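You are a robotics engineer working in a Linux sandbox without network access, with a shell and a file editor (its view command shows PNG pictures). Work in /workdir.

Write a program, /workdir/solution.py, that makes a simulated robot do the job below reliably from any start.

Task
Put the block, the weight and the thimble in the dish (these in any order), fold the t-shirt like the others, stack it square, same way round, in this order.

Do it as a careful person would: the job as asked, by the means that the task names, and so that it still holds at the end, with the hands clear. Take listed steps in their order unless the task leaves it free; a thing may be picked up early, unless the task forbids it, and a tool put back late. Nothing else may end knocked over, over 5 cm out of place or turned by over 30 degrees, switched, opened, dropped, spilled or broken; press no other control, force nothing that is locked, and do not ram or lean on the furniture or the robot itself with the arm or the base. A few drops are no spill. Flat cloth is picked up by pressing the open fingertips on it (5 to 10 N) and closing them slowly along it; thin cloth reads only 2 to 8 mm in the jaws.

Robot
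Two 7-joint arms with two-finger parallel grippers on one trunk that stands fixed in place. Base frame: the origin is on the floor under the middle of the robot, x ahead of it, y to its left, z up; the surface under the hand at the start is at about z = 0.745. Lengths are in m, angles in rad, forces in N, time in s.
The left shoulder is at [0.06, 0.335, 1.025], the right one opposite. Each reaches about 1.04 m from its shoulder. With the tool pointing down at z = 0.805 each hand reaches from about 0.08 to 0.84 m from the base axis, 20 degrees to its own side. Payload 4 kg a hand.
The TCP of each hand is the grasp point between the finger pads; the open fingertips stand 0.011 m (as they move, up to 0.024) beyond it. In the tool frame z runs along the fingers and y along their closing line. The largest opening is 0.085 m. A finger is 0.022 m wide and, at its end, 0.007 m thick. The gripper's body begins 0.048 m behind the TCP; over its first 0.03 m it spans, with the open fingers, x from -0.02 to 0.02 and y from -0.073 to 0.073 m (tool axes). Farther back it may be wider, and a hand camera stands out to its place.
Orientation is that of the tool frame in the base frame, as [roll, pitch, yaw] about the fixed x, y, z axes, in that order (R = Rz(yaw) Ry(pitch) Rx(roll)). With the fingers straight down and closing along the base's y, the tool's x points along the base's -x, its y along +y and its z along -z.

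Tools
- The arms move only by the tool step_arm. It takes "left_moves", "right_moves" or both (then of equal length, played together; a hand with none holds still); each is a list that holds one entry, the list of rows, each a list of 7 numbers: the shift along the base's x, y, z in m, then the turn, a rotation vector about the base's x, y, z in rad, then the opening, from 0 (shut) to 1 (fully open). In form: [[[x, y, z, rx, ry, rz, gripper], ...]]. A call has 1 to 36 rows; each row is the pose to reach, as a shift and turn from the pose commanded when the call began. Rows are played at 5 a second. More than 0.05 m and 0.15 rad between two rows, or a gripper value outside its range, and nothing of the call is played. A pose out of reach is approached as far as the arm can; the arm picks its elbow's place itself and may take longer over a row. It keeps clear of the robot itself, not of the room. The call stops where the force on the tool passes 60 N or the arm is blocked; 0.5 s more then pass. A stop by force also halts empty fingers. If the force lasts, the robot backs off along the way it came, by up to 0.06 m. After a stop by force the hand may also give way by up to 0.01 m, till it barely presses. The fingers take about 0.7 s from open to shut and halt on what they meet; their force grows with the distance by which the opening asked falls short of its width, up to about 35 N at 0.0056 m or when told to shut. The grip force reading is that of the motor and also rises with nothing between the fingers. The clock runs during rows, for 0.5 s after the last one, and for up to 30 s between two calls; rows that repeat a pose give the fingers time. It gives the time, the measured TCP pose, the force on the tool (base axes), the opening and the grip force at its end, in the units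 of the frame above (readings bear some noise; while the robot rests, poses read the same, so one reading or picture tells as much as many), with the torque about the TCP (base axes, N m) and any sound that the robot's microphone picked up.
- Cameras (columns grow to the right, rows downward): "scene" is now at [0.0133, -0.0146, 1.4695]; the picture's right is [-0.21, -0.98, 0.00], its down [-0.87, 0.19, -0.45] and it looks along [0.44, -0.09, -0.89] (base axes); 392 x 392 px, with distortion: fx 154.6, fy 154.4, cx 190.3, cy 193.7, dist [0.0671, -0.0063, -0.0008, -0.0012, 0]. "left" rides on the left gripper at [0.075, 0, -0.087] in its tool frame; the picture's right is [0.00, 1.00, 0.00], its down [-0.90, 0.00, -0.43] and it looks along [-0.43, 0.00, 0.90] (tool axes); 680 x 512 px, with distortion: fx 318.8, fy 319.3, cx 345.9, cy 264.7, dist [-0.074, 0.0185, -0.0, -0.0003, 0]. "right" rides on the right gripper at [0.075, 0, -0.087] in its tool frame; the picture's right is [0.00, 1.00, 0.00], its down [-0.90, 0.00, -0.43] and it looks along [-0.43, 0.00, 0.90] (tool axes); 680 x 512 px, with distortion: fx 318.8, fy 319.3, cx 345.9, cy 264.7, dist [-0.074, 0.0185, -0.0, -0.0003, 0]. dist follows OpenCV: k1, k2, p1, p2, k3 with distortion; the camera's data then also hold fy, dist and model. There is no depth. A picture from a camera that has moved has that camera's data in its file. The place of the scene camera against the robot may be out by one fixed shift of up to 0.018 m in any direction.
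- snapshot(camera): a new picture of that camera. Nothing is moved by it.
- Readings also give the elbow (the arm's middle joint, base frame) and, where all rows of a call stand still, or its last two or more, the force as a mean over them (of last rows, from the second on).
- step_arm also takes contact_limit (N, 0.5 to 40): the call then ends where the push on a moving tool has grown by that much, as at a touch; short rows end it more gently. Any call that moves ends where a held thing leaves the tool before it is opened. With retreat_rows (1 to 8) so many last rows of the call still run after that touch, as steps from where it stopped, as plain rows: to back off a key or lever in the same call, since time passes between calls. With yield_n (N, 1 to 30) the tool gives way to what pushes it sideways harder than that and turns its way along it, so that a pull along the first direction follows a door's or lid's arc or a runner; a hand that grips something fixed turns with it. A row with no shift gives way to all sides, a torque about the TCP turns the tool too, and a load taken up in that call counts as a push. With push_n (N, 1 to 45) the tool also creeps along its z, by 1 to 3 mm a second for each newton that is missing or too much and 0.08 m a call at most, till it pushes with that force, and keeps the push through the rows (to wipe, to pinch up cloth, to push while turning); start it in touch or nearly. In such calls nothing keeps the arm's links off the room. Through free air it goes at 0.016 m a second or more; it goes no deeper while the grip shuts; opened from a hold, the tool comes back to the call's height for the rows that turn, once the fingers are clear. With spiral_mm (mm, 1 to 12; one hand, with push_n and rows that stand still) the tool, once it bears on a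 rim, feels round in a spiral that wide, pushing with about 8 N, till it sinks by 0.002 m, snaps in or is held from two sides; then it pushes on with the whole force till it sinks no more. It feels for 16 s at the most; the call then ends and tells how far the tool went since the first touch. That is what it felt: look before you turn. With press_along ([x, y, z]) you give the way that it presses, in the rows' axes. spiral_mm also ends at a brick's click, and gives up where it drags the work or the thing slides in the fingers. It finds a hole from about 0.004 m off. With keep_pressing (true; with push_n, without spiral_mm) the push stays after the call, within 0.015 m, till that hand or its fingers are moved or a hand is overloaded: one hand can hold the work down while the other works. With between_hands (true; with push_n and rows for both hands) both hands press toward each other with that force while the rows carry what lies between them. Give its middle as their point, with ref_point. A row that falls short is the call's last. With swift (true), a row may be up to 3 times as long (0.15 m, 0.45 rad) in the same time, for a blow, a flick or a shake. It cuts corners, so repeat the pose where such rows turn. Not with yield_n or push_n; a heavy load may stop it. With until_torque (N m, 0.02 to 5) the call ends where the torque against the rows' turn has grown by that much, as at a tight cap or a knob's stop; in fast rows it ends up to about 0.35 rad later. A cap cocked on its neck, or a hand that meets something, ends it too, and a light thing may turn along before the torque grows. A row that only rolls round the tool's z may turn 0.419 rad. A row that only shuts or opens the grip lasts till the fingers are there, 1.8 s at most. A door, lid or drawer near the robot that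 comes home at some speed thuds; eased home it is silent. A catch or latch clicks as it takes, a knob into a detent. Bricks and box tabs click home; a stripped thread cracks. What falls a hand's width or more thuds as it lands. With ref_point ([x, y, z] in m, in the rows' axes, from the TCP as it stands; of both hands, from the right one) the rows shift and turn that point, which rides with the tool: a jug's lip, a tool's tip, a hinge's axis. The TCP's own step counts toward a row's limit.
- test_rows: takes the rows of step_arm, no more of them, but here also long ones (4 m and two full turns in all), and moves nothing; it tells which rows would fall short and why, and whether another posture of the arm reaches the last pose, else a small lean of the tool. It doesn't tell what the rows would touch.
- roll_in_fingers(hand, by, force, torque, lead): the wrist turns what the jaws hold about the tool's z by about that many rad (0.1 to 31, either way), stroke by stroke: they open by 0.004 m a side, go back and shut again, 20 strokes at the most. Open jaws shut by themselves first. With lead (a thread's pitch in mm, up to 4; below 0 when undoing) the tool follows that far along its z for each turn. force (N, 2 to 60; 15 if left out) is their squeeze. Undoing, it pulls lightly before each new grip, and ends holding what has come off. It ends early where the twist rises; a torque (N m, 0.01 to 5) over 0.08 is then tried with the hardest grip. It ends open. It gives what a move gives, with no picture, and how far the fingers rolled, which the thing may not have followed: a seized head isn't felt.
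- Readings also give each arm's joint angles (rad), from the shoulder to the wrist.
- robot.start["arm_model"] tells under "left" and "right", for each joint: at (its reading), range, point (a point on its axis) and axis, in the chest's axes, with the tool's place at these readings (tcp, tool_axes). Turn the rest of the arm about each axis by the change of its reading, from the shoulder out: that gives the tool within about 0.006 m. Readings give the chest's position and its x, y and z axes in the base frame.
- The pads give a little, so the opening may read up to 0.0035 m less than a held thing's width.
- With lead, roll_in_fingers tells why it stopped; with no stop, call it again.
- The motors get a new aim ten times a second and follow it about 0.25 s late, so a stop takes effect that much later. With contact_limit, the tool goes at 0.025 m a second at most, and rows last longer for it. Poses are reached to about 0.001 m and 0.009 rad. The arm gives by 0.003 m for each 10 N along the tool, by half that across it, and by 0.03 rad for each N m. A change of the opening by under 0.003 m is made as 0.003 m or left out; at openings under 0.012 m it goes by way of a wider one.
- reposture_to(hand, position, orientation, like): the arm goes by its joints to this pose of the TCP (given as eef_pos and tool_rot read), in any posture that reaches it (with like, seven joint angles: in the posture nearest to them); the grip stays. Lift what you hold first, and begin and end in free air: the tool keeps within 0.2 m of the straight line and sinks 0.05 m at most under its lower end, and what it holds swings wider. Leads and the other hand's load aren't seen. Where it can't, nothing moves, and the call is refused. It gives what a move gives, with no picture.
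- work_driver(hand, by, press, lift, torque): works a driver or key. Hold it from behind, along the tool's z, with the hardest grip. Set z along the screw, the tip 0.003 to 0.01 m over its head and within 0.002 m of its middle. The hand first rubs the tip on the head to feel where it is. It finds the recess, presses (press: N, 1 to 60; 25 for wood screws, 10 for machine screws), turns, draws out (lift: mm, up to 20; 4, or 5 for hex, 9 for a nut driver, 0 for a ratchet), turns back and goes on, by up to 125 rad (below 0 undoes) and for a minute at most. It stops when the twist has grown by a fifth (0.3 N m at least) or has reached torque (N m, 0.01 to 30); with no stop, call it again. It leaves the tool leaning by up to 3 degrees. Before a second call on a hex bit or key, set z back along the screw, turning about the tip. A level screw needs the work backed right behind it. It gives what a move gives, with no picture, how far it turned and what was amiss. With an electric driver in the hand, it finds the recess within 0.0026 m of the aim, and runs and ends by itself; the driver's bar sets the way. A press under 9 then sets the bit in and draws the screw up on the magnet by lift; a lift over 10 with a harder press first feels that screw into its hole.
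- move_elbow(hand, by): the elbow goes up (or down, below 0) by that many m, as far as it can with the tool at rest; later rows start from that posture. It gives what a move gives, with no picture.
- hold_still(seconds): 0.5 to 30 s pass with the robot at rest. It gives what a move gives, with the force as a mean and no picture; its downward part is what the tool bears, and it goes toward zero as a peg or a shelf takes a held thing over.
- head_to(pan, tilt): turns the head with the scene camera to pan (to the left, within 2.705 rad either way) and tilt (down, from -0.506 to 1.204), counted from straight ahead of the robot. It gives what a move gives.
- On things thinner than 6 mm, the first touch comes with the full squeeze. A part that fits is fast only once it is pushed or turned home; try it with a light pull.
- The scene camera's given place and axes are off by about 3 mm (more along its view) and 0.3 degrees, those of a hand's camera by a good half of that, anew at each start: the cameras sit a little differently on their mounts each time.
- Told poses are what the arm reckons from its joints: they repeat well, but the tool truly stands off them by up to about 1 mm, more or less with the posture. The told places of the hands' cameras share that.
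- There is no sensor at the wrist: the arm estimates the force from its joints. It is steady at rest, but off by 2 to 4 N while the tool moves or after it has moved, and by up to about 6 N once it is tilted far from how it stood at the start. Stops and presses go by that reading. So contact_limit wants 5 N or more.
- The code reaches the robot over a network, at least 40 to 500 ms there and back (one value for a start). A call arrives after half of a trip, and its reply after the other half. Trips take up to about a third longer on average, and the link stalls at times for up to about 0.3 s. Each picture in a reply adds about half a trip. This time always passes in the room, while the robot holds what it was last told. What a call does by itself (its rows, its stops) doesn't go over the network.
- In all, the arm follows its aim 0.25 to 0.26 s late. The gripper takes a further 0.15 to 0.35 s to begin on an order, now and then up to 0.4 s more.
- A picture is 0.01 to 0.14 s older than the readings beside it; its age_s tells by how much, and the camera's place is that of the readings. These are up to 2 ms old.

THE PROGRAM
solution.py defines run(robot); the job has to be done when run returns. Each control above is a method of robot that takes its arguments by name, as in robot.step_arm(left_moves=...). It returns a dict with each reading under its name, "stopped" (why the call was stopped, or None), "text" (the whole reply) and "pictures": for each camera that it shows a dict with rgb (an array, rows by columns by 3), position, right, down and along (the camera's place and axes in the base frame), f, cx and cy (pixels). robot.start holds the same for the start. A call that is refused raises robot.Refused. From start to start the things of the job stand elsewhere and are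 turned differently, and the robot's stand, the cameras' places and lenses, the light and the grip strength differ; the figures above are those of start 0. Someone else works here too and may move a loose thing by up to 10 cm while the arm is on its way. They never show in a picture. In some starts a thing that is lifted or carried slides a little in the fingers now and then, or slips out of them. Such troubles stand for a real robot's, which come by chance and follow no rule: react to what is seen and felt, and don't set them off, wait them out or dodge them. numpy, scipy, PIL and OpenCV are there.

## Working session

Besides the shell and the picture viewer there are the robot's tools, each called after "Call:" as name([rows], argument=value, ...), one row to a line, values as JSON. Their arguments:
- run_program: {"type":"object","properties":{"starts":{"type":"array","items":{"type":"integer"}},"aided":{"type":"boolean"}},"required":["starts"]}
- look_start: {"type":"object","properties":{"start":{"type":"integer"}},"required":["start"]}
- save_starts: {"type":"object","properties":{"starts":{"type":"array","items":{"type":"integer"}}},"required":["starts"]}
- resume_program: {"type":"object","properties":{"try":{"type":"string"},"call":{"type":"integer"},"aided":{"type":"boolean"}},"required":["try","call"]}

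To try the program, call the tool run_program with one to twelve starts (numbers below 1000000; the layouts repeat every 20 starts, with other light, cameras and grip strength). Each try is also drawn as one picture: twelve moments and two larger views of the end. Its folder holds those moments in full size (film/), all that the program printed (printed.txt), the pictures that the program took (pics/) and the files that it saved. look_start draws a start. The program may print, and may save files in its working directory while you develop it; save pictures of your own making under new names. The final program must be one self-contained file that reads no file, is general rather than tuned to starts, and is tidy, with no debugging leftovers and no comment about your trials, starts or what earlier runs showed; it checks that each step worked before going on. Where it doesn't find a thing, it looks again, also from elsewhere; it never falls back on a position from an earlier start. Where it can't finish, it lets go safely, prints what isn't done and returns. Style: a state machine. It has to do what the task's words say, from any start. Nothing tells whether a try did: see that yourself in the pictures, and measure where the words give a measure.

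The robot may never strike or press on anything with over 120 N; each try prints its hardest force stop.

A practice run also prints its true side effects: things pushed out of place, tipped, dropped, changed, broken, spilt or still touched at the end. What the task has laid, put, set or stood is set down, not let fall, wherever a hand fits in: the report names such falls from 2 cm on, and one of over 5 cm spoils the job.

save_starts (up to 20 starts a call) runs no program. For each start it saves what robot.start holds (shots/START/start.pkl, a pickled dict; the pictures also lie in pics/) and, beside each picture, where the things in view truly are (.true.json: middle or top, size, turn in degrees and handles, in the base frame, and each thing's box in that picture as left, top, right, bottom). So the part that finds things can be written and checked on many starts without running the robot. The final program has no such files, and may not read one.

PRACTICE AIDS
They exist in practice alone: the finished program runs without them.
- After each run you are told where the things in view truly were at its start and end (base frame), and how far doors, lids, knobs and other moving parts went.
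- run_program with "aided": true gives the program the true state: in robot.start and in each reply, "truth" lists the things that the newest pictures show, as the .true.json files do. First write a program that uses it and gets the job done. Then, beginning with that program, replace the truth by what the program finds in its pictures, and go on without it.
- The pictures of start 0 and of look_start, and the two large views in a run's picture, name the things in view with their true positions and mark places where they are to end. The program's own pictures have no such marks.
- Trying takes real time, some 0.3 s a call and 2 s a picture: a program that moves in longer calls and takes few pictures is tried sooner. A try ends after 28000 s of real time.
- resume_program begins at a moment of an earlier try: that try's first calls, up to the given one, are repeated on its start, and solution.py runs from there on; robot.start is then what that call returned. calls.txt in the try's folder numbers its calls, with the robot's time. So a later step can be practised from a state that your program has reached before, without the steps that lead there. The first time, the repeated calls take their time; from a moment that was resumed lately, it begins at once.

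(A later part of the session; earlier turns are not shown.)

View /workdir/tmp/a.png

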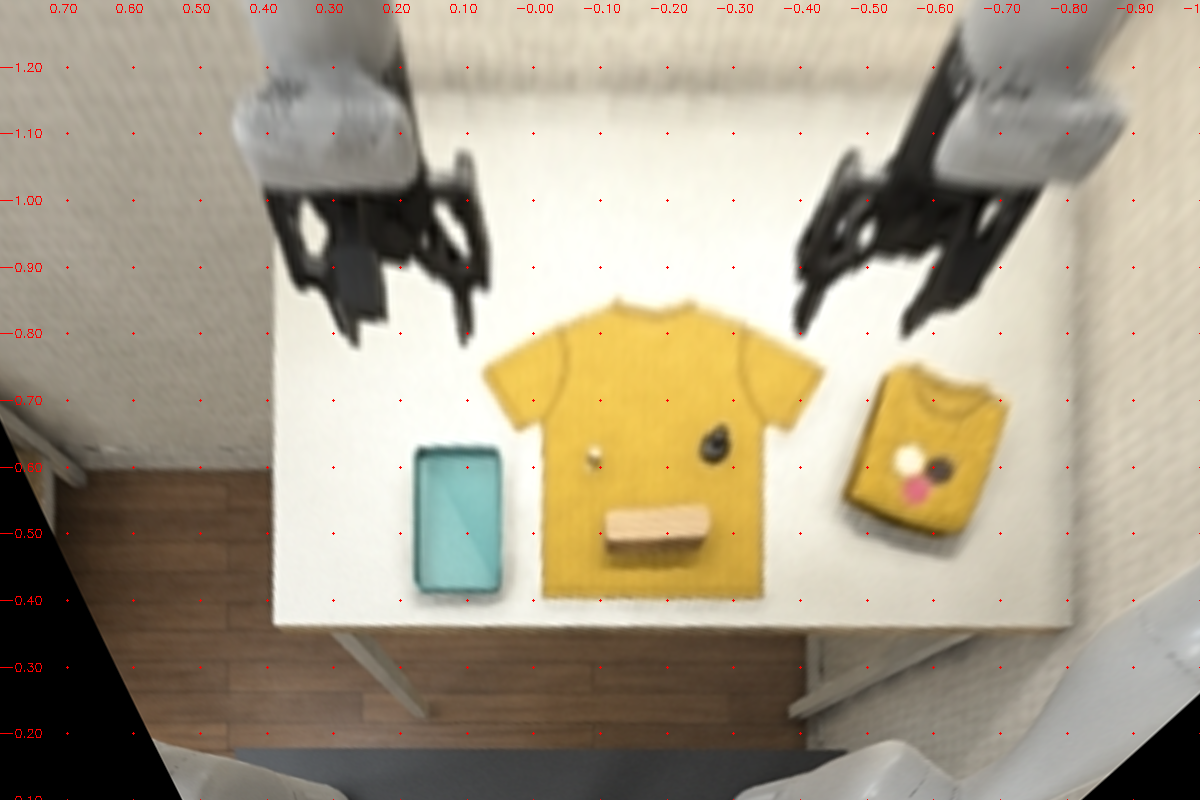

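```bash
mkdir -p /workdir/dev; cd /workdir/dev; cat > lib0.py <<'E'
import time, pickle
import numpy as np, cv2
from scipy.spatial.transform import Rotation as Rot, Slerp
DOWN=np.diag([-1.,1.,-1.])
def ori(yaw=0.,lean=0.,toward=0.):
    """fingers down turned by yaw (deg), then tips leaning by lean (deg) toward the azimuth 'toward'"""
    a=np.radians(toward)
    return Rot.from_rotvec(np.radians(lean)*np.array([np.sin(a),-np.cos(a),0]))*Rot.from_euler('z',yaw,degrees=True)*Rot.from_matrix(DOWN)
class Bot:
    def __init__(s,robot):
        s.r=robot; s.last=robot.start; s.pos={}; s.rot={}; s.grip={}; s.n=0
        for h in ('left','right'):
            s.sync(h); s.grip[h]=min(1.,s.last[h+'_grip_width']/0.085)
            if s.grip[h]<0.2 and s.last[h+'_grasp_force']>8: s.grip[h]=0.
        s.t0=time.time()
    def sync(s,h):
        s.pos[h]=np.array(s.last[h+'_eef_pos']); s.rot[h]=Rot.from_euler('xyz',s.last[h+'_tool_rot'])
    def log(s,tag):
        r=s.last
        print(f"[{tag}] t={r['time_s']:.1f} real={time.time()-s.t0:.0f} stop={r['stopped']} pics={list(r.get('pictures',{}))}")
        for h in ('left','right'):
            print(f"    {h[0]} p={r[h+'_eef_pos']} cmd={np.round(s.pos[h],4).tolist()} F={r[h+'_contact_force']} w={r[h+'_grip_width']} g={r[h+'_grasp_force']} el={r[h+'_elbow']} q={r[h+'_joint angles']}")
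    def play(s,paths,tag='',**kw):
        """paths: hand -> list of (pos,rot,grip), one per row"""
        n=max(len(p) for p in paths.values())
        paths={h:p+[p[-1]]*(n-len(p)) for h,p in paths.items()}
        for i in range(0,n,36):
            args={}
            for h,p in paths.items():
                args[h+'_moves']=[[[*map(float,q[0]-s.pos[h]),*map(float,(q[1]*s.rot[h].inv()).as_rotvec()),float(q[2])] for q in p[i:i+36]]]
            s.last=s.r.step_arm(**args,**kw)
            for h,p in paths.items():
                s.pos[h],s.rot[h],s.grip[h]=p[min(i+35,n-1)]
                if s.last['stopped'] or 'push_n' in kw: s.sync(h)
            s.log(tag)
            if s.last['stopped']: print(s.last['text'][:400]); break
        return s.last
    def go(s,tag='',step=0.04,turn=0.13,rows=1,hold=0,kw={},**goals):
        """goals: hand -> list of (pos,rot,grip) waypoints (None keeps)"""
        cur={h:(s.pos[h],s.rot[h],s.grip[h]) for h in goals}; paths={h:[] for h in goals}
        for k in range(max(len(g) for g in goals.values())):
            nxt={}
            for h,g in goals.items():
                w=tuple(g[k])+(None,)*3 if k<len(g) else (None,)*3
                nxt[h]=(cur[h][0] if w[0] is None else np.array(w[0],float),cur[h][1] if w[1] is None else w[1],cur[h][2] if w[2] is None else w[2])
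            n=int(np.ceil(max([rows]+[max(np.linalg.norm(nxt[h][0]-cur[h][0])/step,(nxt[h][1]*cur[h][1].inv()).magnitude()/turn) for h in goals])))
            for h in goals:
                a,b=cur[h],nxt[h]; rv=(b[1]*a[1].inv()).as_rotvec()
                for i in range(1,n+1):
                    u=i/n; paths[h].append((a[0]+u*(b[0]-a[0]),Rot.from_rotvec(u*rv)*a[1],a[2]+u*(b[2]-a[2])))
            cur=nxt
        for h in goals: paths[h]+=[paths[h][-1]]*hold
        return s.play(paths,tag,**kw)
    def snap(s,c):
        r=s.r.snapshot(camera=c); s.lastsnap=r
        return r['pictures'][c]
    def truth(s,r=None):
        for t in (r or s.last).get('truth',[]): print('   truth',t)
E
cat > e1.py <<'E'
def run(robot):
    b=Bot(robot)
    T=robot.start['truth']; print(T)
    if isinstance(T,dict): T=T['things']
    th={t['name']:t for t in T if 'centre' in t}
    blk=np.array(th['block']['centre']); dish=np.array(th['dish']['centre']); w=np.array(th['weight']['centre']); tb=np.array(th['thimble']['centre'])
    r=b.go('above',left=[([blk[0],blk[1],0.90],ori(93),1)],right=[([0.45,-0.45,1.05],ori(-45))])
    print(r['text']); print(r.keys())
    b.snap('left'); b.log('snap'); print(b.lastsnap['text']); print(b.lastsnap.keys())
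    b.go('down',left=[([blk[0],blk[1],0.777],)],step=0.03)
    b.go('close',left=[(None,None,0.0)])
    b.go('carry',left=[([blk[0],blk[1],0.84],),([dish[0],dish[1]+0.025,0.84],ori(0)),([dish[0],dish[1]+0.025,0.79],)])
    b.go('set',left=[([dish[0],dish[1]+0.025,0.77],)],step=0.004,kw=dict(contact_limit=6))
    print(b.last['text'])
    b.go('open',left=[(None,None,0.68)],hold=2)
    b.go('up',left=[([dish[0],dish[1]+0.025,0.9],),([tb[0],tb[1],0.86],ori(90),0.7)])
    b.snap('left')
    b.go('down',left=[([tb[0],tb[1],0.775],None,0.6)],step=0.03)
    b.go('close',left=[(None,None,0.0)])
    b.go('carry',left=[([tb[0],tb[1],0.84],),([dish[0]+0.045,dish[1]-0.03,0.84],),([dish[0]+0.045,dish[1]-0.03,0.785],)])
    b.snap('left')
    b.go('set',left=[([dish[0]+0.045,dish[1]-0.03,0.77],)],step=0.004,kw=dict(contact_limit=6))
    b.go('open',left=[(None,None,0.42)],hold=2)
    b.go('up',left=[([dish[0]+0.045,dish[1]-0.03,0.9],),([0.45,0.35,1.0],ori(45),1)],right=[(None,),([w[0],w[1],0.86],ori(-90),1)])
    b.snap('right')
    b.go('down',right=[([w[0],w[1],0.775],None,1)],step=0.03)
    b.snap('right')
    b.go('close',right=[(None,None,0.0)])
    b.go('carry',right=[([w[0],w[1],0.85],),([dish[0]-0.04,dish[1]-0.028,0.85],),([dish[0]-0.04,dish[1]-0.028,0.788],)])
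    b.snap('right')
    b.go('set',right=[([dish[0]-0.04,dish[1]-0.028,0.77],)],step=0.004,kw=dict(contact_limit=6))
    b.go('open',right=[(None,None,0.7)],hold=2)
    b.go('up',right=[([dish[0]-0.04,dish[1]-0.028,0.9],),([0.45,-0.15,1.08],ori(0),1)])
    b.snap('right'); b.truth(b.lastsnap)
E
cat lib0.py e1.py > ../solution.py
```

```text
(no output)
```

Call:
run_program(starts=[0], aided=true)

```text
start 0: the program ran to its end; ended at 46 s after 26 calls; force stops 0; side effects: none; picture: runs/003_start0/film.png
truly, at the start (base frame, m): block middle [0.377, -0.117, 0.766], turned -87.0 degrees; dish top [0.397, 0.173, 0.749], turned -90.0 degrees; weight middle [0.507, -0.207, 0.765], turned 90.0 degrees; thimble middle [0.487, -0.025, 0.761], turned 93.0 degrees; yellow t-shirt middle [0.518, -0.117, 0.747], its own corners (two of the hem, then the upper outer ends) [[0.287, -0.283, 0.747], [0.287, 0.05, 0.747], [0.633, 0.136, 0.748], [0.633, -0.369, 0.748]], the middle of its top edge [0.721, -0.117, 0.747], 100% lying open; dish middle [0.397, 0.173, 0.755], turned -90.0 degrees; folded yellow t-shirt middle [0.424, -0.479, 0.776], turned -98.0 degrees; folded yellow t-shirt middle [0.434, -0.482, 0.755], turned -100.0 degrees
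truly, at the end (base frame, m): block middle [0.398, 0.199, 0.766], turned -180.0 degrees; dish top [0.397, 0.176, 0.749], turned -90.0 degrees; weight middle [0.357, 0.145, 0.767], turned 90.0 degrees; thimble middle [0.442, 0.143, 0.761], turned 93.0 degrees; yellow t-shirt middle [0.518, -0.117, 0.747], its own corners (two of the hem, then the upper outer ends) [[0.287, -0.283, 0.747], [0.287, 0.05, 0.747], [0.633, 0.136, 0.748], [0.633, -0.369, 0.748]], the middle of its top edge [0.721, -0.117, 0.747], 100% lying open; dish middle [0.397, 0.176, 0.755], turned -90.0 degrees; folded yellow t-shirt middle [0.424, -0.479, 0.776], turned -98.0 degrees
.7768] cmd=[0.3573, 0.1457, 0.7768] F=[-0.5, -2.1, 1.0] w=0.044 g=34.3 el=[0.311, -0.1029, 1.2739] q=[0.754, 0.942, -0.482, 1.398, 0.489, 0.918, 0.206]
time_s: 39.9
left_eef_pos: [0.4501, 0.3499, 1.0004]
left_tool_rot: [3.141, 0.0, -2.353]
left_contact_force: [1.7, -0.2, -0.3]
left_wrist_torque: [0.07, 0.27, 0.02]
left_grip_width: 0.0851
left_grasp_force: 0.0
left_joint angles: [-0.513, 0.3, -0.597, 1.716, 0.18, 1.182, 2.22]
left_elbow: [0.1619, 0.395, 1.4281]
right_eef_pos: [0.3573, 0.1457, 0.7768]
right_tool_rot: [3.141, -0.002, 1.569]
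right_co
[open] t=42.0 real=59 stop=None pics=[]
    l p=[0.4501, 0.3499, 1.0003] cmd=[0.45, 0.35, 1.0] F=[1.8, -0.1, -0.4] w=0.0851 g=0.1 el=[0.1619, 0.395, 1.4281] q=[-0.513, 0.3, -0.597, 1.716, 0.18, 1.182, 2.22]
    r p=[0.3569, 0.145, 0.7769] cmd=[0.3573, 0.1457, 0.7768] F=[-0.7, -1.6, -0.2] w=0.0599 g=0.0 el=[0.3109, -0.103, 1.2751] q=[0.752, 0.942, -0.48, 1.401, 0.49, 0.916, 0.206]
[up] t=46.1 real=62 stop=None pics=[]
    l p=[0.4502, 0.3498, 1.0003] cmd=[0.45, 0.35, 1.0] F=[2.1, -0.1, 0.2] w=0.0851 g=0.1 el=[0.1619, 0.395, 1.4281] q=[-0.513, 0.3, -0.597, 1.716, 0.18, 1.182, 2.22]
    r p=[0.4496, -0.1509, 1.0805] cmd=[0.45, -0.15, 1.08] F=[1.5, -0.6, -2.1] w=0.0833 g=0.0 el=[0.2438, -0.3889, 1.3991] q=[-0.265, 0.49, -1.138, 1.391, 0.443, 1.532, 2.3]
   truth {'name': 'block', 'centre': [0.398, 0.199, 0.766], 'size': [0.15, 0.045, 0.035], 'yaw': -180.0, 'tilt': 0, 'foot_top_z': [0.749, 0.784]}
   truth {'name': 'dish', 'top': [0.397, 0.176, 0.749], 'size': [0.12, 0.2], 'yaw': -90.0}
   truth {'name': 'weight', 'centre': [0.357, 0.145, 0.767], 'size': [0.044, 0.044, 0.036], 'yaw': 90.0, 'tilt': 0, 'foot_top_z': [0.749, 0.785]}
   truth {'name': 'thimble', 'centre': [0.442, 0.143, 0.761], 'size': [0.021, 0.021, 0.024], 'yaw': 93.0, 'tilt': 0, 'foot_top_z': [0.749, 0.773]}
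   truth {'name': 'yellow t-shirt', 'centre': [0.518, -0.117, 0.747], 'corners': [[0.287, 0.05, 0.747], [0.287, -0.283, 0.747], [0.633, -0.369, 0.748], [0.633, 0.136, 0.748]], 'top_z': 0.752, 'own_corners': [[0.287, -0.283, 0.747], [0.287, 0.05, 0.747], [0.633, 0.136, 0.748], [0.633, -0.369, 0.748]], 'lies_open': 1.0, 'neck': [0.721, -0.117, 0.747]}
   truth {'name': 'dish', 'centre': [0.397, 0.176, 0.755], 'size': [0.13, 0.21, 0.02], 'yaw': -90.0, 'tilt': 0, 'foot_top_z': [0.745, 0.765]}
   truth {'name': 'folded yellow t-shirt', 'centre': [0.424, -0.479, 0.776], 'size': [0.189, 0.229, 0.021], 'yaw': -98.0, 'tilt': 0, 'foot_top_z': [0.766, 0.787]}
```

```bash
cd /workdir; ls -R runs/003_start0 | head -60; cut -c1-260 runs/003_start0/printed.txt | head -130; cat runs/003_start0/calls.txt | cut -c1-150
```

```text
runs/003_start0:
calls.txt
film
film.png
pics
printed.txt
solution.py

runs/003_start0/film:
00_0s.png
01_7s.png
02_7s.png
03_12s.png
04_18s.png
05_24s.png
06_24s.png
07_31s.png
08_38s.png
09_46s.png
10_46s.png
11_46s.png

runs/003_start0/pics:
000_left.json
000_left.png
000_right.json
000_right.png
000_scene.json
000_scene.png
002_left.json
002_left.png
012_left.json
012_left.png
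017_left.json
017_left.png
022_right.json
022_right.png
024_right.json
024_right.png
028_right.json
028_right.png
033_right.json
033_right.png
[{'name': 'block', 'centre': [0.377, -0.117, 0.766], 'size': [0.15, 0.045, 0.035], 'yaw': -87.0, 'tilt': 0, 'foot_top_z': [0.748, 0.783]}, {'name': 'dish', 'top': [0.397, 0.173, 0.749], 'size': [0.12, 0.2], 'yaw': -90.0}, {'name': 'weight', 'centre': [0.507, -
[above] t=3.2 real=4 stop=None pics=[]
    l p=[0.3772, -0.1174, 0.8997] cmd=[0.377, -0.117, 0.9] F=[0.0, 1.0, 1.3] w=0.0851 g=0.0 el=[0.2561, 0.1378, 1.3442] q=[0.796, 0.714, -0.284, 1.333, 0.204, 1.126, 0.415]
    r p=[0.4499, -0.4504, 1.0502] cmd=[0.45, -0.45, 1.05] F=[-1.0, 0.4, 0.3] w=0.0851 g=0.1 el=[0.141, -0.469, 1.414] q=[-0.99, 0.405, -1.0, 1.534, 0.34, 1.393, 2.318]
time_s: 3.2
left_eef_pos: [0.3772, -0.1174, 0.8997]
left_tool_rot: [3.14, 0.004, -1.519]
left_contact_force: [0.0, 1.0, 1.3]
left_wrist_torque: [-0.01, 0.0, 0.31]
left_grip_width: 0.0851
left_grasp_force: 0.0
left_joint angles: [0.796, 0.714, -0.284, 1.333, 0.204, 1.126, 0.415]
left_elbow: [0.2561, 0.1378, 1.3442]
right_eef_pos: [0.4499, -0.4504, 1.0502]
right_tool_rot: [3.14, -0.004, 2.353]
right_contact_force: [-1.0, 0.4, 0.3]
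right_wrist_torque: [-0.17, -0.17, -0.05]
right_grip_width: 0.0851
right_grasp_force: 0.1
right_joint angles: [-0.99, 0.405, -1.0, 1.534, 0.34, 1.393, 2.318]
right_elbow: [0.141, -0.469, 1.414]
left joints allow a turn about the tool's z of: [3.142, -4.189]
right joints allow a turn about the tool's z of: [5.76, -1.396]
chest position: [-0.0, 0.0001, 1.0247]
chest axes: [[1.0, -0.0001, 0.0], [0.0001, 1.0, 0.0], [0.0, 0.0, 1.0]]
head pan, tilt: [-0.209, 1.107]
dict_keys(['stopped', 'text', 'time_s', 'left_eef_pos', 'left_tool_rot', 'left_contact_force', 'left_wrist_torque', 'left_grip_width', 'left_grasp_force', 'left_joint angles', 'left_elbow', 'right_eef_pos', 'right_tool_rot', 'right_contact_force', 'right_wrist
[snap] t=3.2 real=5 stop=None pics=[]
    l p=[0.3772, -0.1174, 0.8997] cmd=[0.377, -0.117, 0.9] F=[0.0, 1.0, 1.3] w=0.0851 g=0.0 el=[0.2561, 0.1378, 1.3442] q=[0.796, 0.714, -0.284, 1.333, 0.204, 1.126, 0.415]
    r p=[0.4499, -0.4504, 1.0502] cmd=[0.45, -0.45, 1.05] F=[-1.0, 0.4, 0.3] w=0.0851 g=0.1 el=[0.141, -0.469, 1.414] q=[-0.99, 0.405, -1.0, 1.534, 0.34, 1.393, 2.318]
taken
dict_keys(['stopped', 'text', 'taken', 'truth', 'pictures'])
[down] t=5.0 real=7 stop=None pics=[]
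    l p=[0.3766, -0.1179, 0.7768] cmd=[0.377, -0.117, 0.777] F=[-0.1, -0.2, 1.4] w=0.0851 g=0.0 el=[0.286, 0.0991, 1.2941] q=[0.813, 0.88, -0.246, 1.449, 0.251, 0.848, 0.375]
    r p=[0.45, -0.45, 1.0503] cmd=[0.45, -0.45, 1.05] F=[-1.1, 0.3, -0.5] w=0.0851 g=0.1 el=[0.1409, -0.4679, 1.4141] q=[-0.988, 0.403, -1.0, 1.536, 0.342, 1.391, 2.316]
[close] t=6.6 real=11 stop=None pics=[]
    l p=[0.3773, -0.1174, 0.7767] cmd=[0.377, -0.117, 0.777] F=[0.8, 0.7, 1.0] w=0.0448 g=36.0 el=[0.2852, 0.0991, 1.295] q=[0.815, 0.878, -0.244, 1.452, 0.255, 0.843, 0.372]
    r p=[0.45, -0.45, 1.0503] cmd=[0.45, -0.45, 1.05] F=[-1.2, 0.4, -0.6] w=0.0851 g=0.0 el=[0.1409, -0.4679, 1.4141] q=[-0.988, 0.403, -1.0, 1.536, 0.342, 1.391, 2.316]
[carry] t=10.6 real=18 stop=None pics=[]
    l p=[0.3969, 0.1981, 0.7899] cmd=[0.397, 0.198, 0.79] F=[0.7, -0.7, -1.2] w=0.0448 g=35.3 el=[0.3159, 0.3578, 1.357] q=[-0.084, 0.668, -0.641, 2.107, 0.721, 0.597, 2.065]
    r p=[0.45, -0.45, 1.0503] cmd=[0.45, -0.45, 1.05] F=[-0.2, 0.2, 0.2] w=0.0851 g=0.0 el=[0.1409, -0.4679, 1.4141] q=[-0.988, 0.403, -1.0, 1.536, 0.342, 1.391, 2.318]
[set] t=12.3 real=20 stop=stopped in row 6 (left hand): the force on the tool changed by as much as was asked; the commanded pose now lies on the row's line, as far along as the tool got pics=[]
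    l p=[0.3974, 0.1972, 0.7778] cmd=[0.3974, 0.1972, 0.7778] F=[-0.9, 0.2, 1.0] w=0.0448 g=34.6 el=[0.3251, 0.3521, 1.3511] q=[-0.058, 0.693, -0.607, 2.114, 0.754, 0.564, 2.035]
    r p=[0.4499, -0.45, 1.0503] cmd=[0.45, -0.45, 1.05] F=[-0.2, -0.3, -0.1] w=0.0851 g=0.1 el=[0.1409, -0.4679, 1.4141] q=[-0.988, 0.403, -1.0, 1.536, 0.342, 1.391, 2.318]
time_s: 12.3
left_eef_pos: [0.3974, 0.1972, 0.7778]
left_tool_rot: [3.14, 0.0, -3.14]
left_contact_force: [-0.9, 0.2, 1.0]
left_wrist_torque: [0.08, -0.17, 0.04]
left_grip_width: 0.0448
left_grasp_force: 34.6
left_joint angles: [-0.058, 0.693, -0.607, 2.114, 0.754, 0.564, 2.035]
left_elbow: [0.3251, 0.3521, 1.3511]
right_eef_pos: [0.4499, -0.45, 1.0503]
right_tool_rot: [-3.142, -0.002, 2.355]
righ
time_s: 12.3
left_eef_pos: [0.3974, 0.1972, 0.7778]
left_tool_rot: [3.14, 0.0, -3.14]
left_contact_force: [-0.9, 0.2, 1.0]
left_wrist_torque: [0.08, -0.17, 0.04]
left_grip_width: 0.0448
left_grasp_force: 34.6
left_joint angles: [-0.058, 0.693, -0.607, 2.114, 0.754, 0.564, 2.035]
left_elbow: [0.3251, 0.3521, 1.3511]
right_eef_pos: [0.4499, -0.45, 1.0503]
right_tool_rot: [-3.142, -0.002, 2.355]
right_contact_force: [-0.2, -0.3, -0.1]
right_wrist_torque: [-0.05, -0.01, -0.11]
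right_grip_width: 0.0851
right_grasp_force: 0.1
right_joint angles: [-0.988, 0.403, -1.0, 1.536, 0.342, 1.391, 2.318]
right_elbow: [0.1409, -0.4679, 1.4141]
left joints allow a turn about the tool's z of: [1.396, -6.283]
chest position: [-0.0, 0.0001, 1.0247]
chest axes: [[1.0, 0.0, 0.0], [0.0, 1.0, 0.0], [0.0, 0.0, 1.0]]
head pan, tilt: [-0.209, 1.107]
stopped in row 6 (left hand): the force on the tool changed by as much as was asked; the commanded pose now lies on the row's line, as far along as the tool got
[open] t=13.9 real=22 stop=None pics=[]
    l p=[0.3968, 0.1973, 0.7778] cmd=[0.3974, 0.1972, 0.7778] F=[0.6, -0.5, 0.8] w=0.0585 g=0.1 el=[0.3251, 0.3521, 1.3511] q=[-0.058, 0.691, -0.607, 2.115, 0.754, 0.562, 2.032]
    r p=[0.45, -0.45, 1.0503] cmd=[0.45, -0.45, 1.05] F=[-0.2, -0.3, -0.2] w=0.0851 g=0.1 el=[0.1409, -0.4679, 1.4141] q=[-0.988, 0.403, -1.0, 1.536, 0.342, 1.391, 2.318]
[up] t=18.1 real=24 stop=None pics=[]
    l p=[0.4862, -0.0242, 0.8597] cmd=[0.487, -0.025, 0.86] F=[2.1, 1.2, 0.7] w=0.0585 g=0.1 el=[0.3209, 0.1932, 1.325] q=[0.504, 0.78, -0.342, 1.361, 0.276, 1.047, 0.681]
    r p=[0.4499, -0.4501, 1.0503] cmd=[0.45, -0.45, 1.05] F=[-0.3, 0.1, 0.7] w=0.0851 g=0.0 el=[0.1409, -0.4679, 1.4141] q=[-0.988, 0.403, -1.0, 1.536, 0.342, 1.391, 2.318]
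[down] t=19.9 real=28 stop=None pics=[]
    l p=[0.4866, -0.0239, 0.7748] cmd=[0.487, -0.025, 0.775] F=[1.5, 0.6, 0.9] w=0.0511 g=0.1 el=[0.3471, 0.171, 1.289] q=[0.524, 0.897, -0.304, 1.435, 0.319, 0.853, 0.642]
    r p=[0.45, -0.45, 1.0503] cmd=[0.45, -0.45, 1.05] F=[-0.5, 0.1, 0.7] w=0.0851 g=0.1 el=[0.1409, -0.4679, 1.4141] q=[-0.988, 0.403, -1.0, 1.536, 0.34, 1.391, 2.318]
[close] t=21.6 real=31 stop=None pics=[]
    l p=[0.4866, -0.024, 0.7751] cmd=[0.487, -0.025, 0.775] F=[1.3, 0.7, 0.8] w=0.0196 g=34.8 el=[0.3471, 0.171, 1.289] q=[0.524, 0.897, -0.304, 1.435, 0.319, 0.853, 0.642]
    r p=[0.45, -0.45, 1.0503] cmd=[0.45, -0.45, 1.05] F=[-0.4, 0.2, 0.6] w=0.0851 g=0.1 el=[0.1409, -0.4679, 1.4141] q=[-0.988, 0.403, -1.0, 1.536, 0.342, 1.391, 2.318]
[carry] t=24.0 real=34 stop=None pics=[]
    l p=[0.4417, 0.1436, 0.7849] cmd=[0.442, 0.143, 0.785] F=[1.6, 0.2, 0.7] w=0.0196 g=34.9 el=[0.3181, 0.2741, 1.353] q=[0.236, 0.682, -0.311, 1.911, 0.349, 0.599, 0.801]
    r p=[0.4499, -0.4501, 1.0503] cmd=[0.45, -0.45, 1.05] F=[-0.1, -0.8, 2.1] w=0.0851 g=0.1 el=[0.1409, -0.4679, 1.4141] q=[-0.988, 0.403, -1.0, 1.536, 0.342, 1.391, 2.318]
[set] t=25.6 real=38 stop=stopped in row 4 (left hand): the force on the tool changed by as much as was asked; the commanded pose now lies on the row's line, as far along as the tool got pics=[]
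    l p=[0.4416, 0.1439, 0.7755] cmd=[0.4416, 0.1439, 0.7755] F=[1.5, -0.4, 0.1] w=0.0196 g=35.1 el=[0.323, 0.2702, 1.348] q=[0.244, 0.702, -0.3, 1.918, 0.358, 0.574, 0.792]
    r p=[0.4499, -0.45, 1.0503] cmd=[0.45, -0.45, 1.05] F=[-0.2, -0.9, 2.3] w=0.0851 g=0.0 el=[0.1409, -0.4679, 1.4141] q=[-0.988, 0.403, -1.0, 1.536, 0.34, 1.391, 2.318]
time_s: 25.6
left_eef_pos: [0.4416, 0.1439, 0.7755]
left_tool_rot: [3.141, 0.0, -1.574]
left_contact_force: [1.5, -0.4, 0.1]
left_wrist_torque: [-0.08, 0.14, -0.03]
left_grip_width: 0.0196
left_grasp_force: 35.1
left_joint angles: [0.244, 0.702, -0.3, 1.918, 0.358, 0.574, 0.792]
left_elbow: [0.323, 0.2702, 1.348]
right_eef_pos: [0.4499, -0.45, 1.0503]
right_tool_rot: [-3.142, -0.002, 2.355]
right_
[open] t=27.2 real=39 stop=None pics=[]
    l p=[0.4417, 0.1439, 0.7755] cmd=[0.4416, 0.1439, 0.7755] F=[1.9, -0.6, -0.1] w=0.0363 g=0.2 el=[0.323, 0.2702, 1.348] q=[0.244, 0.702, -0.3, 1.916, 0.358, 0.574, 0.792]
    r p=[0.45, -0.45, 1.0503] cmd=[0.45, -0.45, 1.05] F=[-0.2, -0.9, 2.3] w=0.0851 g=0.1 el=[0.1409, -0.4679, 1.4141] q=[-0.988, 0.403, -1.0, 1.536, 0.34, 1.391, 2.318]
[up] t=30.5 real=41 stop=None pics=[]
    l p=[0.4501, 0.35, 1.0005] cmd=[0.45, 0.35, 1.0] F=[1.1, -0.2, 0.4] w=0.0851 g=0.2 el=[0.1619, 0.395, 1.4281] q=[-0.515, 0.298, -0.599, 1.716, 0.18, 1.182, 2.222]
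    r p=[0.5069, -0.2067, 0.8598] cmd=[0.507, -0.207, 0.86] F=[1.2, 0.5, 0.1] w=0.0851 g=0.0 el=[0.3129, -0.3648, 1.3592] q=[-0.113, 0.66, -0.597, 1.709, 0.454, 0.915, 0.902]
[down] t=31.9 real=44 stop=None pics=[]
    l p=[0.4501, 0.3499, 1.0004] cmd=[0.45, 0.35, 1.0] F=[2.0, 0.5, 0.3] w=0.0851 g=0.1 el=[0.1619, 0.395, 1.4281] q=[-0.513, 0.298, -0.597, 1.716, 0.18, 1.182, 2.22]
    r p=[0.5069, -0.2066, 0.7747] cmd=[0.507, -0.207, 0.775] F=[0.8, -1.0, 0.1] w=0.0851 g=0.0 el=[0.3588, -0.3509, 1.3211] q=[-0.051, 0.799, -0.497, 1.777, 0.555, 0.71, 0.82]
[close] t=34.4 real=48 stop=None pics=[]
    l p=[0.4501, 0.3499, 1.0003] cmd=[0.45, 0.35, 1.0] F=[1.8, 0.4, 0.3] w=0.0851 g=0.1 el=[0.1619, 0.395, 1.4281] q=[-0.513, 0.3, -0.597, 1.716, 0.18, 1.182, 2.22]
    r p=[0.5071, -0.2069, 0.7752] cmd=[0.507, -0.207, 0.775] F=[1.4, -1.2, 0.7] w=0.044 g=34.2 el=[0.358, -0.3509, 1.3209] q=[-0.051, 0.796, -0.496, 1.778, 0.555, 0.709, 0.82]
[carry] t=37.9 real=53 stop=None pics=[]
    l p=[0.4501, 0.3499, 1.0004] cmd=[0.45, 0.35, 1.0] F=[1.9, -0.1, -0.4] w=0.0851 g=0.0 el=[0.1619, 0.395, 1.4281] q=[-0.513, 0.3, -0.597, 1.716, 0.18, 1.182, 2.22]
    r p=[0.3565, 0.1449, 0.7876] cmd=[0.357, 0.145, 0.788] F=[0.9, -0.7, -0.1] w=0.044 g=34.7 el=[0.3091, -0.1069, 1.28] q=[0.749, 0.925, -0.49, 1.396, 0.483, 0.939, 0.209]
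[set] t=39.9 real=57 stop=stopped in row 5 (right hand): the force on the tool changed by as much as was asked; the commanded pose now lies on the row's line, as far along as the tool got pics=[]
    l p=[0.4501, 0.3499, 1.0004] cmd=[0.45, 0.35, 1.0] F=[1.7, -0.2, -0.3] w=0.0851 g=0.0 el=[0.1619, 0.395, 1.4281] q=[-0.513, 0.3, -0.597, 1.716, 0.18, 1.182, 2.22]
    r p=[0.3573, 0.1457, 0.7768] cmd=[0.3573, 0.1457, 0.7768] F=[-0.5, -2.1, 1.0] w=0.044 g=34.3 el=[0.311, -0.1029, 1.2739] q=[0.754, 0.942, -0.482, 1.398, 0.489, 0.918, 0.206]
time_s: 39.9
left_eef_pos: [0.4501, 0.3499, 1.0004]
left_tool_rot: [3.141, 0.0, -2.353]
left_contact_force: [1.7, -0.2, -0.3]
1 3.2 s step_arm
2 3.3 s snapshot
3 5.0 s step_arm
4 6.6 s step_arm
5 10.6 s step_arm
6 12.3 s step_arm
7 13.9 s step_arm
8 18.1 s step_arm
9 18.2 s snapshot
10 19.9 s step_arm
11 21.6 s step_arm
12 24.0 s step_arm
13 24.1 s snapshot
14 25.6 s step_arm
15 27.2 s step_arm
16 30.5 s step_arm
17 30.6 s snapshot
18 31.9 s step_arm
19 32.0 s snapshot
20 34.4 s step_arm
21 37.9 s step_arm
22 38.0 s snapshot
23 39.9 s step_arm
24 42.0 s step_arm
25 46.1 s step_arm
26 46.2 s snapshot
```

View /workdir/runs/003_start0/film.png

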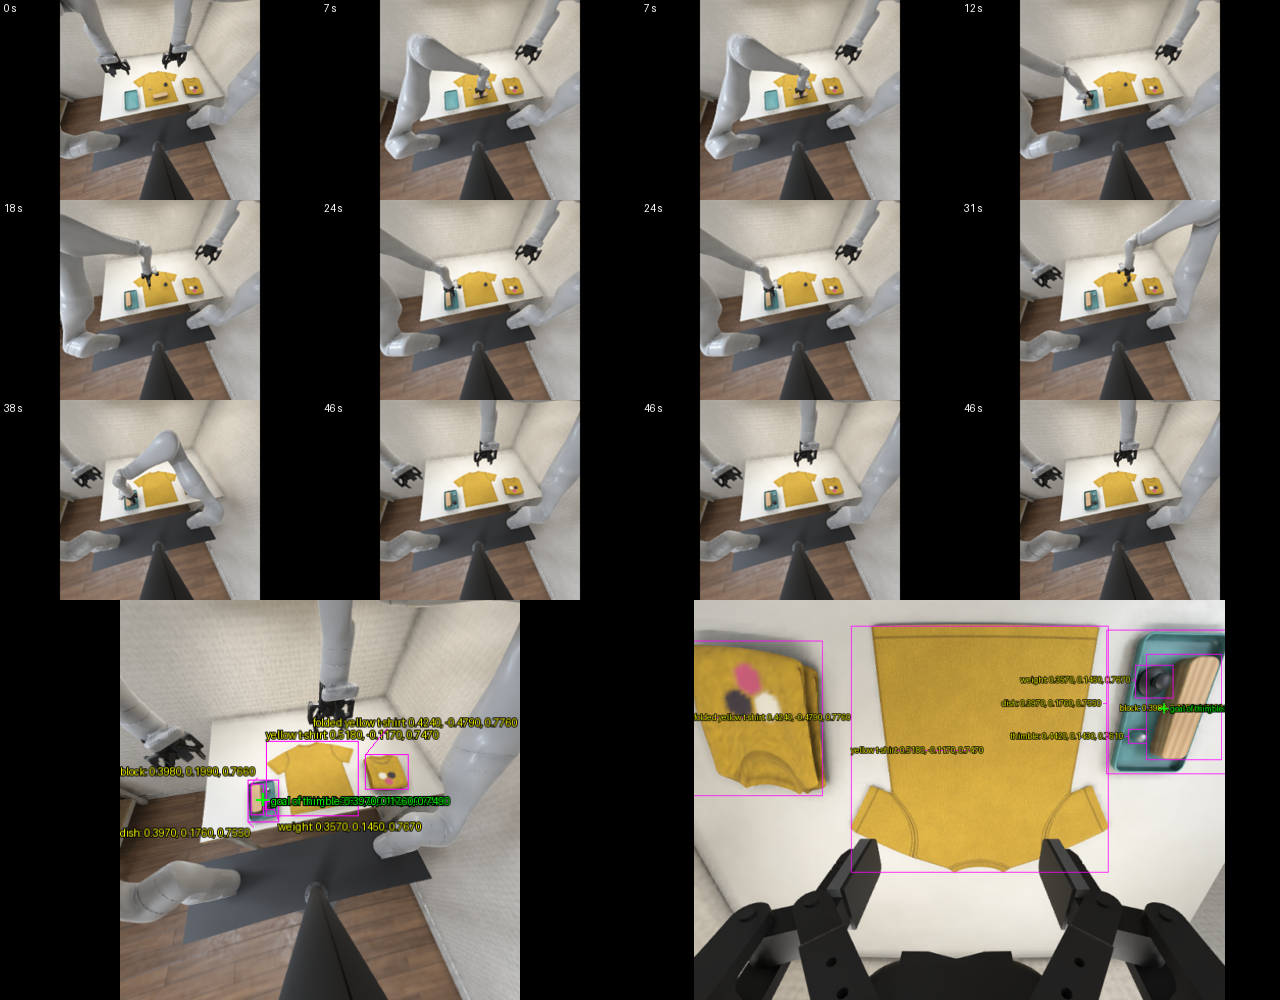

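```bash
cd /workdir; cat > tmp/cat.py <<'E'
import sys,cv2,numpy as np
# usage: cat.py out cols scale files...
out,cols,sc=sys.argv[1],int(sys.argv[2]),float(sys.argv[3])
ims=[]
for f in sys.argv[4:]:
    im=cv2.imread(f); h=int(512*sc); w=int(680*sc)
    s=min(h/im.shape[0],w/im.shape[1]); im=cv2.resize(im,None,fx=s,fy=s,interpolation=cv2.INTER_AREA if s<1 else cv2.INTER_CUBIC)
    c=np.zeros((h,w,3),np.uint8); c[:min(h,im.shape[0]),:min(w,im.shape[1])]=im[:h,:w]
    cv2.putText(c,f.split('/')[-1][:-4],(4,16),0,0.5,(0,0,255),1); ims.append(c)
while len(ims)%cols: ims.append(np.zeros_like(ims[0]))
cv2.imwrite(out,np.vstack([np.hstack(ims[i:i+cols]) for i in range(0,len(ims),cols)]))
E
cd runs/003_start0/pics; python3 ../../../tmp/cat.py ../../../tmp/a.png 3 0.8 002_left.png 012_left.png 017_left.png 022_right.png 024_right.png 028_right.png
```

```text
(no output)
```

View /workdir/tmp/a.png

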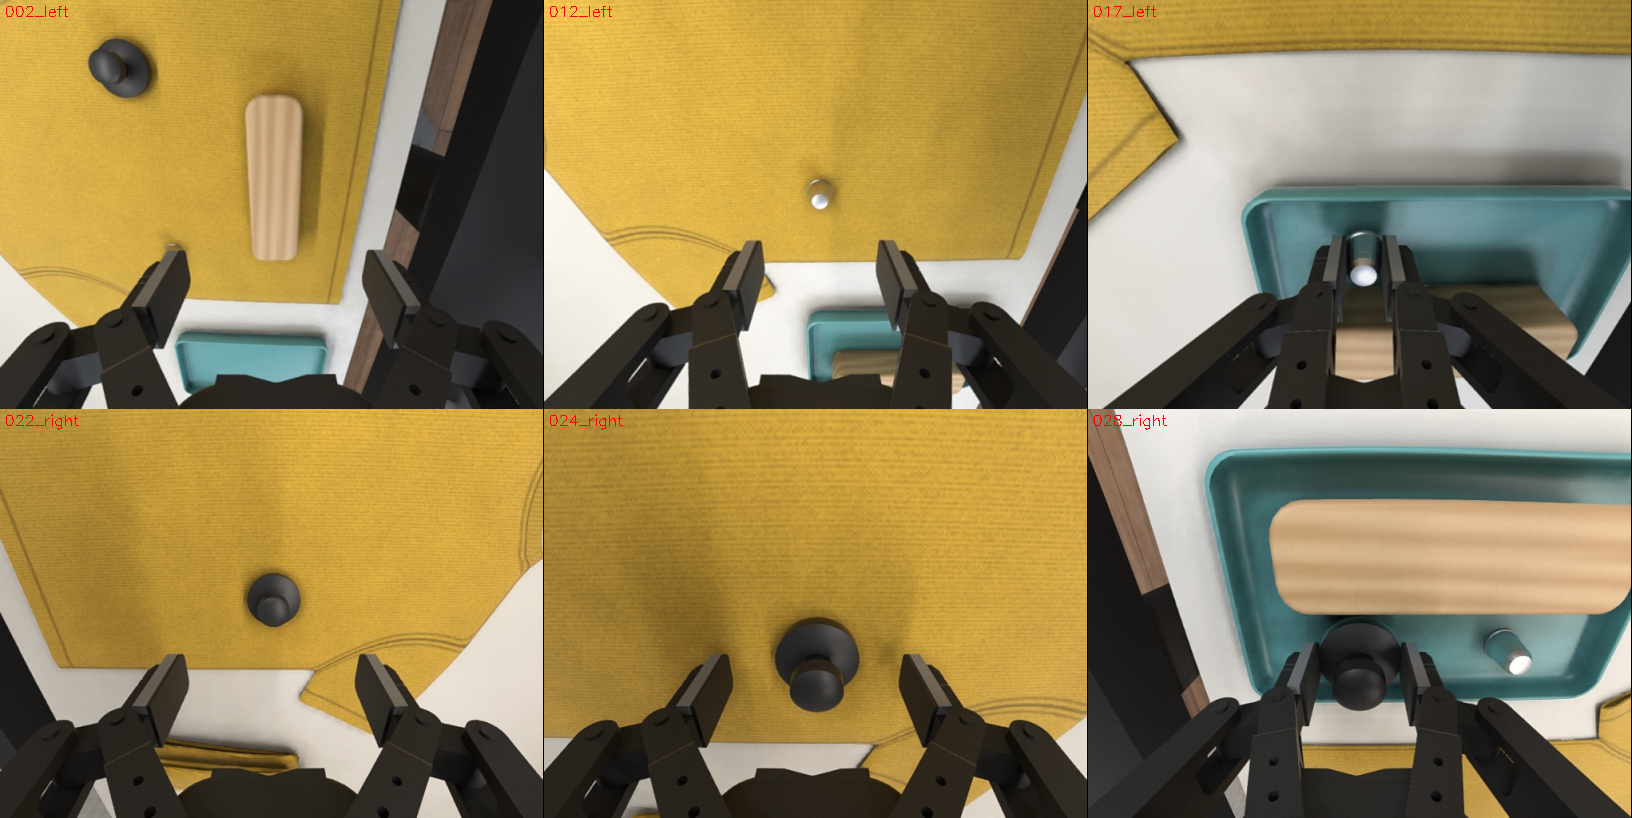

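```bash
cd /workdir/dev; python3 - <<'E'
s=open('lib0.py').read()
old=s[s.index("        print(f\"[{tag}]"):s.index("    def play")]
new='''        print(f"[{tag}] t={r['time_s']:.1f} real={time.time()-s.t0:.0f} stop={(r['stopped'] or '')[:90]}")
        for h in hands:
            e=np.linalg.norm(np.array(r[h+'_eef_pos'])-s.pos[h])
            print(f"    {h[0]} p={r[h+'_eef_pos']} e={e*1000:.0f} F={r[h+'_contact_force']} w={r[h+'_grip_width']} g={r[h+'_grasp_force']}"+(f" el={r[h+'_elbow']} q={r[h+'_joint angles']}" if s.verbose else ''))
'''
s=s.replace(old,new).replace("def log(s,tag):","def log(s,tag,hands=('left','right')):").replace("s.log(tag)\n","s.log(tag,list(paths))\n").replace("print(s.last['text'][:400]); break","break").replace("s.t0=time.time()","s.t0=time.time(); s.verbose=False")
s=s.replace("        for t in (r or s.last).get('truth',[]): print('   truth',t)","        for t in (r or s.last).get('truth',[]):\n            if t['name']=='yellow t-shirt': print('   truth',t)")
s=s.replace("""        return r['pictures'][c]""","""        p=r['pictures'][c]
        if name: pickle.dump(p,open(f'{s.n:02d}_{name}_{c}.pkl','wb')); s.n+=1
        return p""").replace("def snap(s,c):","def snap(s,c,name='p'):")
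open('lib0.py','w').write(s)
E
cat > e2.py <<'E'
def run(robot):
    b=Bot(robot)
    x0,y0=0.287,-0.117
    A=np.array([x0+0.025,y0+0.150,0.]); B=np.array([x0+0.322,y0+0.222,0.])
    z=lambda p,h:[p[0],p[1],h]
    b.go('above',left=[(z(B,0.85),ori(0,10,0),0.4),(z(B,0.785),)],right=[(z(A,0.85),ori(0),0.4),(z(A,0.785),)])
    b.go('touch',left=[(z(B,0.76),)],step=0.004,kw=dict(contact_limit=5))
    b.go('touch',right=[(z(A,0.76),)],step=0.004,kw=dict(contact_limit=5))
    b.go('press',left=[(None,)],right=[(None,)],rows=4,kw=dict(push_n=7))
    b.snap('left'); b.snap('right')
    b.go('close',left=[(None,None,0)],right=[(None,None,0)],rows=10,hold=2,kw=dict(push_n=7))
    b.snap('left'); b.snap('right')
    f=y0+0.09
    def arc(P,u0,u1,n):
        r=P[1]-f
        return [([P[0],f+r*np.cos(u),0.775+0.8*r*np.sin(u)],) for u in np.radians(np.linspace(u0,u1,n))]
    b.go('arc1',left=arc(B,10,90,9),right=arc(A,10,90,9))
    b.snap('left'); b.snap('right'); b.snap('scene')
    b.go('arc2',left=arc(B,100,178,9),right=arc(A,100,178,9))
    b.snap('left'); b.snap('right')
    b.go('open',left=[(None,None,0.35)],right=[(None,None,0.35)],rows=3,hold=2)
    b.go('up',left=[(z(b.pos['left'],0.87),),([0.45,0.3,1.05],ori(30),1)],right=[(z(b.pos['right'],0.87),),([0.40,-0.117,1.0],ori(0),1)])
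    b.snap('right'); b.truth(b.lastsnap)
E
cat lib0.py e2.py > ../solution.py
```

```text
(no output)
```

Call:
resume_program(try="003_start0", call=25, aided=true)

```text
start 0: the program ran to its end; ended at 73 s after 19 calls; force stops 0; side effects: none; picture: runs/004_start0/film.png
truly, at the start (base frame, m): block middle [0.377, -0.117, 0.766], turned -87.0 degrees; dish top [0.397, 0.173, 0.749], turned -90.0 degrees; weight middle [0.507, -0.207, 0.765], turned 90.0 degrees; thimble middle [0.487, -0.025, 0.761], turned 93.0 degrees; yellow t-shirt middle [0.518, -0.117, 0.747], its own corners (two of the hem, then the upper outer ends) [[0.287, -0.283, 0.747], [0.287, 0.05, 0.747], [0.633, 0.136, 0.748], [0.633, -0.369, 0.748]], the middle of its top edge [0.721, -0.117, 0.747], 100% lying open; dish middle [0.397, 0.173, 0.755], turned -90.0 degrees; folded yellow t-shirt middle [0.424, -0.479, 0.776], turned -98.0 degrees; folded yellow t-shirt middle [0.434, -0.482, 0.755], turned -100.0 degrees
truly, at the end (base frame, m): block middle [0.398, 0.199, 0.766], turned -180.0 degrees; dish top [0.397, 0.176, 0.749], turned -90.0 degrees; weight middle [0.357, 0.145, 0.767], turned 90.0 degrees; thimble middle [0.442, 0.143, 0.761], turned 93.0 degrees; yellow t-shirt middle [0.514, -0.137, 0.749], its own corners (two of the hem, then the upper outer ends) [[0.283, -0.259, 0.747], [0.286, -0.097, 0.759], [0.623, -0.144, 0.773], [0.629, -0.343, 0.747]], the middle of its top edge [0.716, -0.094, 0.747], 72% lying open; dish middle [0.397, 0.176, 0.755], turned -90.0 degrees; folded yellow t-shirt middle [0.424, -0.479, 0.776], turned -98.0 degrees; folded yellow t-shirt middle [0.434, -0.482, 0.755], turned -100.0 degrees
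[above] t=49.1 real=4 stop=
    l p=[0.608, 0.1054, 0.785] e=1 F=[0.5, -0.4, 0.5] w=0.0344 g=0.0
    r p=[0.3117, 0.0327, 0.7845] e=1 F=[0.0, -1.9, -1.6] w=0.0344 g=0.1
[touch] t=50.9 real=16 stop=stopped in row 6 (left hand): the force on the tool changed by as much as was asked; the c
    l p=[0.6086, 0.105, 0.7722] e=0 F=[1.1, 0.0, 2.5] w=0.0348 g=0.4
[touch] t=52.7 real=37 stop=stopped in row 6 (right hand): the force on the tool changed by as much as was asked; the 
    r p=[0.312, 0.0329, 0.7706] e=0 F=[1.1, -0.6, 1.2] w=0.0344 g=0.2
[press] t=54.1 real=55 stop=
    l p=[0.6101, 0.1042, 0.7715] e=0 F=[-0.6, 1.0, 6.6] w=0.0348 g=0.4
    r p=[0.3118, 0.0332, 0.77] e=0 F=[0.2, -1.4, 6.8] w=0.0348 g=1.4
[close] t=60.3 real=147 stop=
    l p=[0.6101, 0.1047, 0.7726] e=0 F=[-0.8, 1.1, 7.0] w=0.003 g=25.0
    r p=[0.3123, 0.0328, 0.7712] e=0 F=[-0.6, -3.6, 8.0] w=0.0037 g=29.1
[arc1] t=63.1 real=194 stop=
    l p=[0.6078, -0.0269, 0.8766] e=4 F=[0.4, 0.3, -0.2] w=0.003 g=24.4
    r p=[0.3113, -0.0274, 0.8196] e=3 F=[-0.9, 0.8, 1.1] w=0.0037 g=28.7
[arc2] t=66.1 real=231 stop=
    l p=[0.6091, -0.1591, 0.7772] e=1 F=[0.9, -0.2, 3.8] w=0.003 g=25.1
    r p=[0.3108, -0.0871, 0.7744] e=3 F=[-0.6, -1.0, 1.8] w=0.0037 g=29.1
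[open] t=68.6 real=254 stop=
    l p=[0.6082, -0.1587, 0.7761] e=3 F=[-0.6, -1.4, 2.2] w=0.0296 g=0.0
    r p=[0.3116, -0.087, 0.7738] e=3 F=[-0.1, -1.1, 0.6] w=0.0296 g=0.0
[up] t=72.6 real=268 stop=
    l p=[0.4486, 0.3009, 1.0468] e=4 F=[1.8, -1.4, 0.1] w=0.0851 g=0.0
    r p=[0.3994, -0.1168, 0.9967] e=3 F=[-1.3, -1.5, -0.9] w=0.0851 g=0.0
   truth {'name': 'yellow t-shirt', 'centre': [0.514, -0.137, 0.749], 'corners': [[0.283, -0.259, 0.747], [0.629, -0.343, 0.747], [0.731, -0.04, 0.747], [0.286, -0.02, 0.748]], 'top_z': 0.777, 'own_corners': [[0.283, -0.259, 0.747], [0.286, -0.097, 0.759], [0.623, -0.144, 0.773], [0.629, -0.343, 0.747]], 'lies_open': 0.72, 'neck': [0.716, -0.094, 0.747]}
```

```bash
cd /workdir; ls runs/004_start0 runs/004_start0/pics; cd runs/004_start0/pics; python3 ../../../tmp/cat.py ../../../tmp/a.png 4 0.7 $(ls *.png | grep -v ^000)
```

```text
runs/004_start0:
00_p_left.pkl
01_p_right.pkl
02_p_left.pkl
03_p_right.pkl
04_p_left.pkl
05_p_right.pkl
06_p_scene.pkl
07_p_left.pkl
08_p_right.pkl
09_p_right.pkl
calls.txt
film
film.png
pics
printed.txt
solution.py

runs/004_start0/pics:
039_left.json
039_left.png
040_right.json
040_right.png
043_left.json
043_left.png
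044_right.json
044_right.png
046_left.json
046_left.png
047_right.json
047_right.png
048_scene.json
048_scene.png
050_left.json
050_left.png
051_right.json
051_right.png
055_right.json
055_right.png
```

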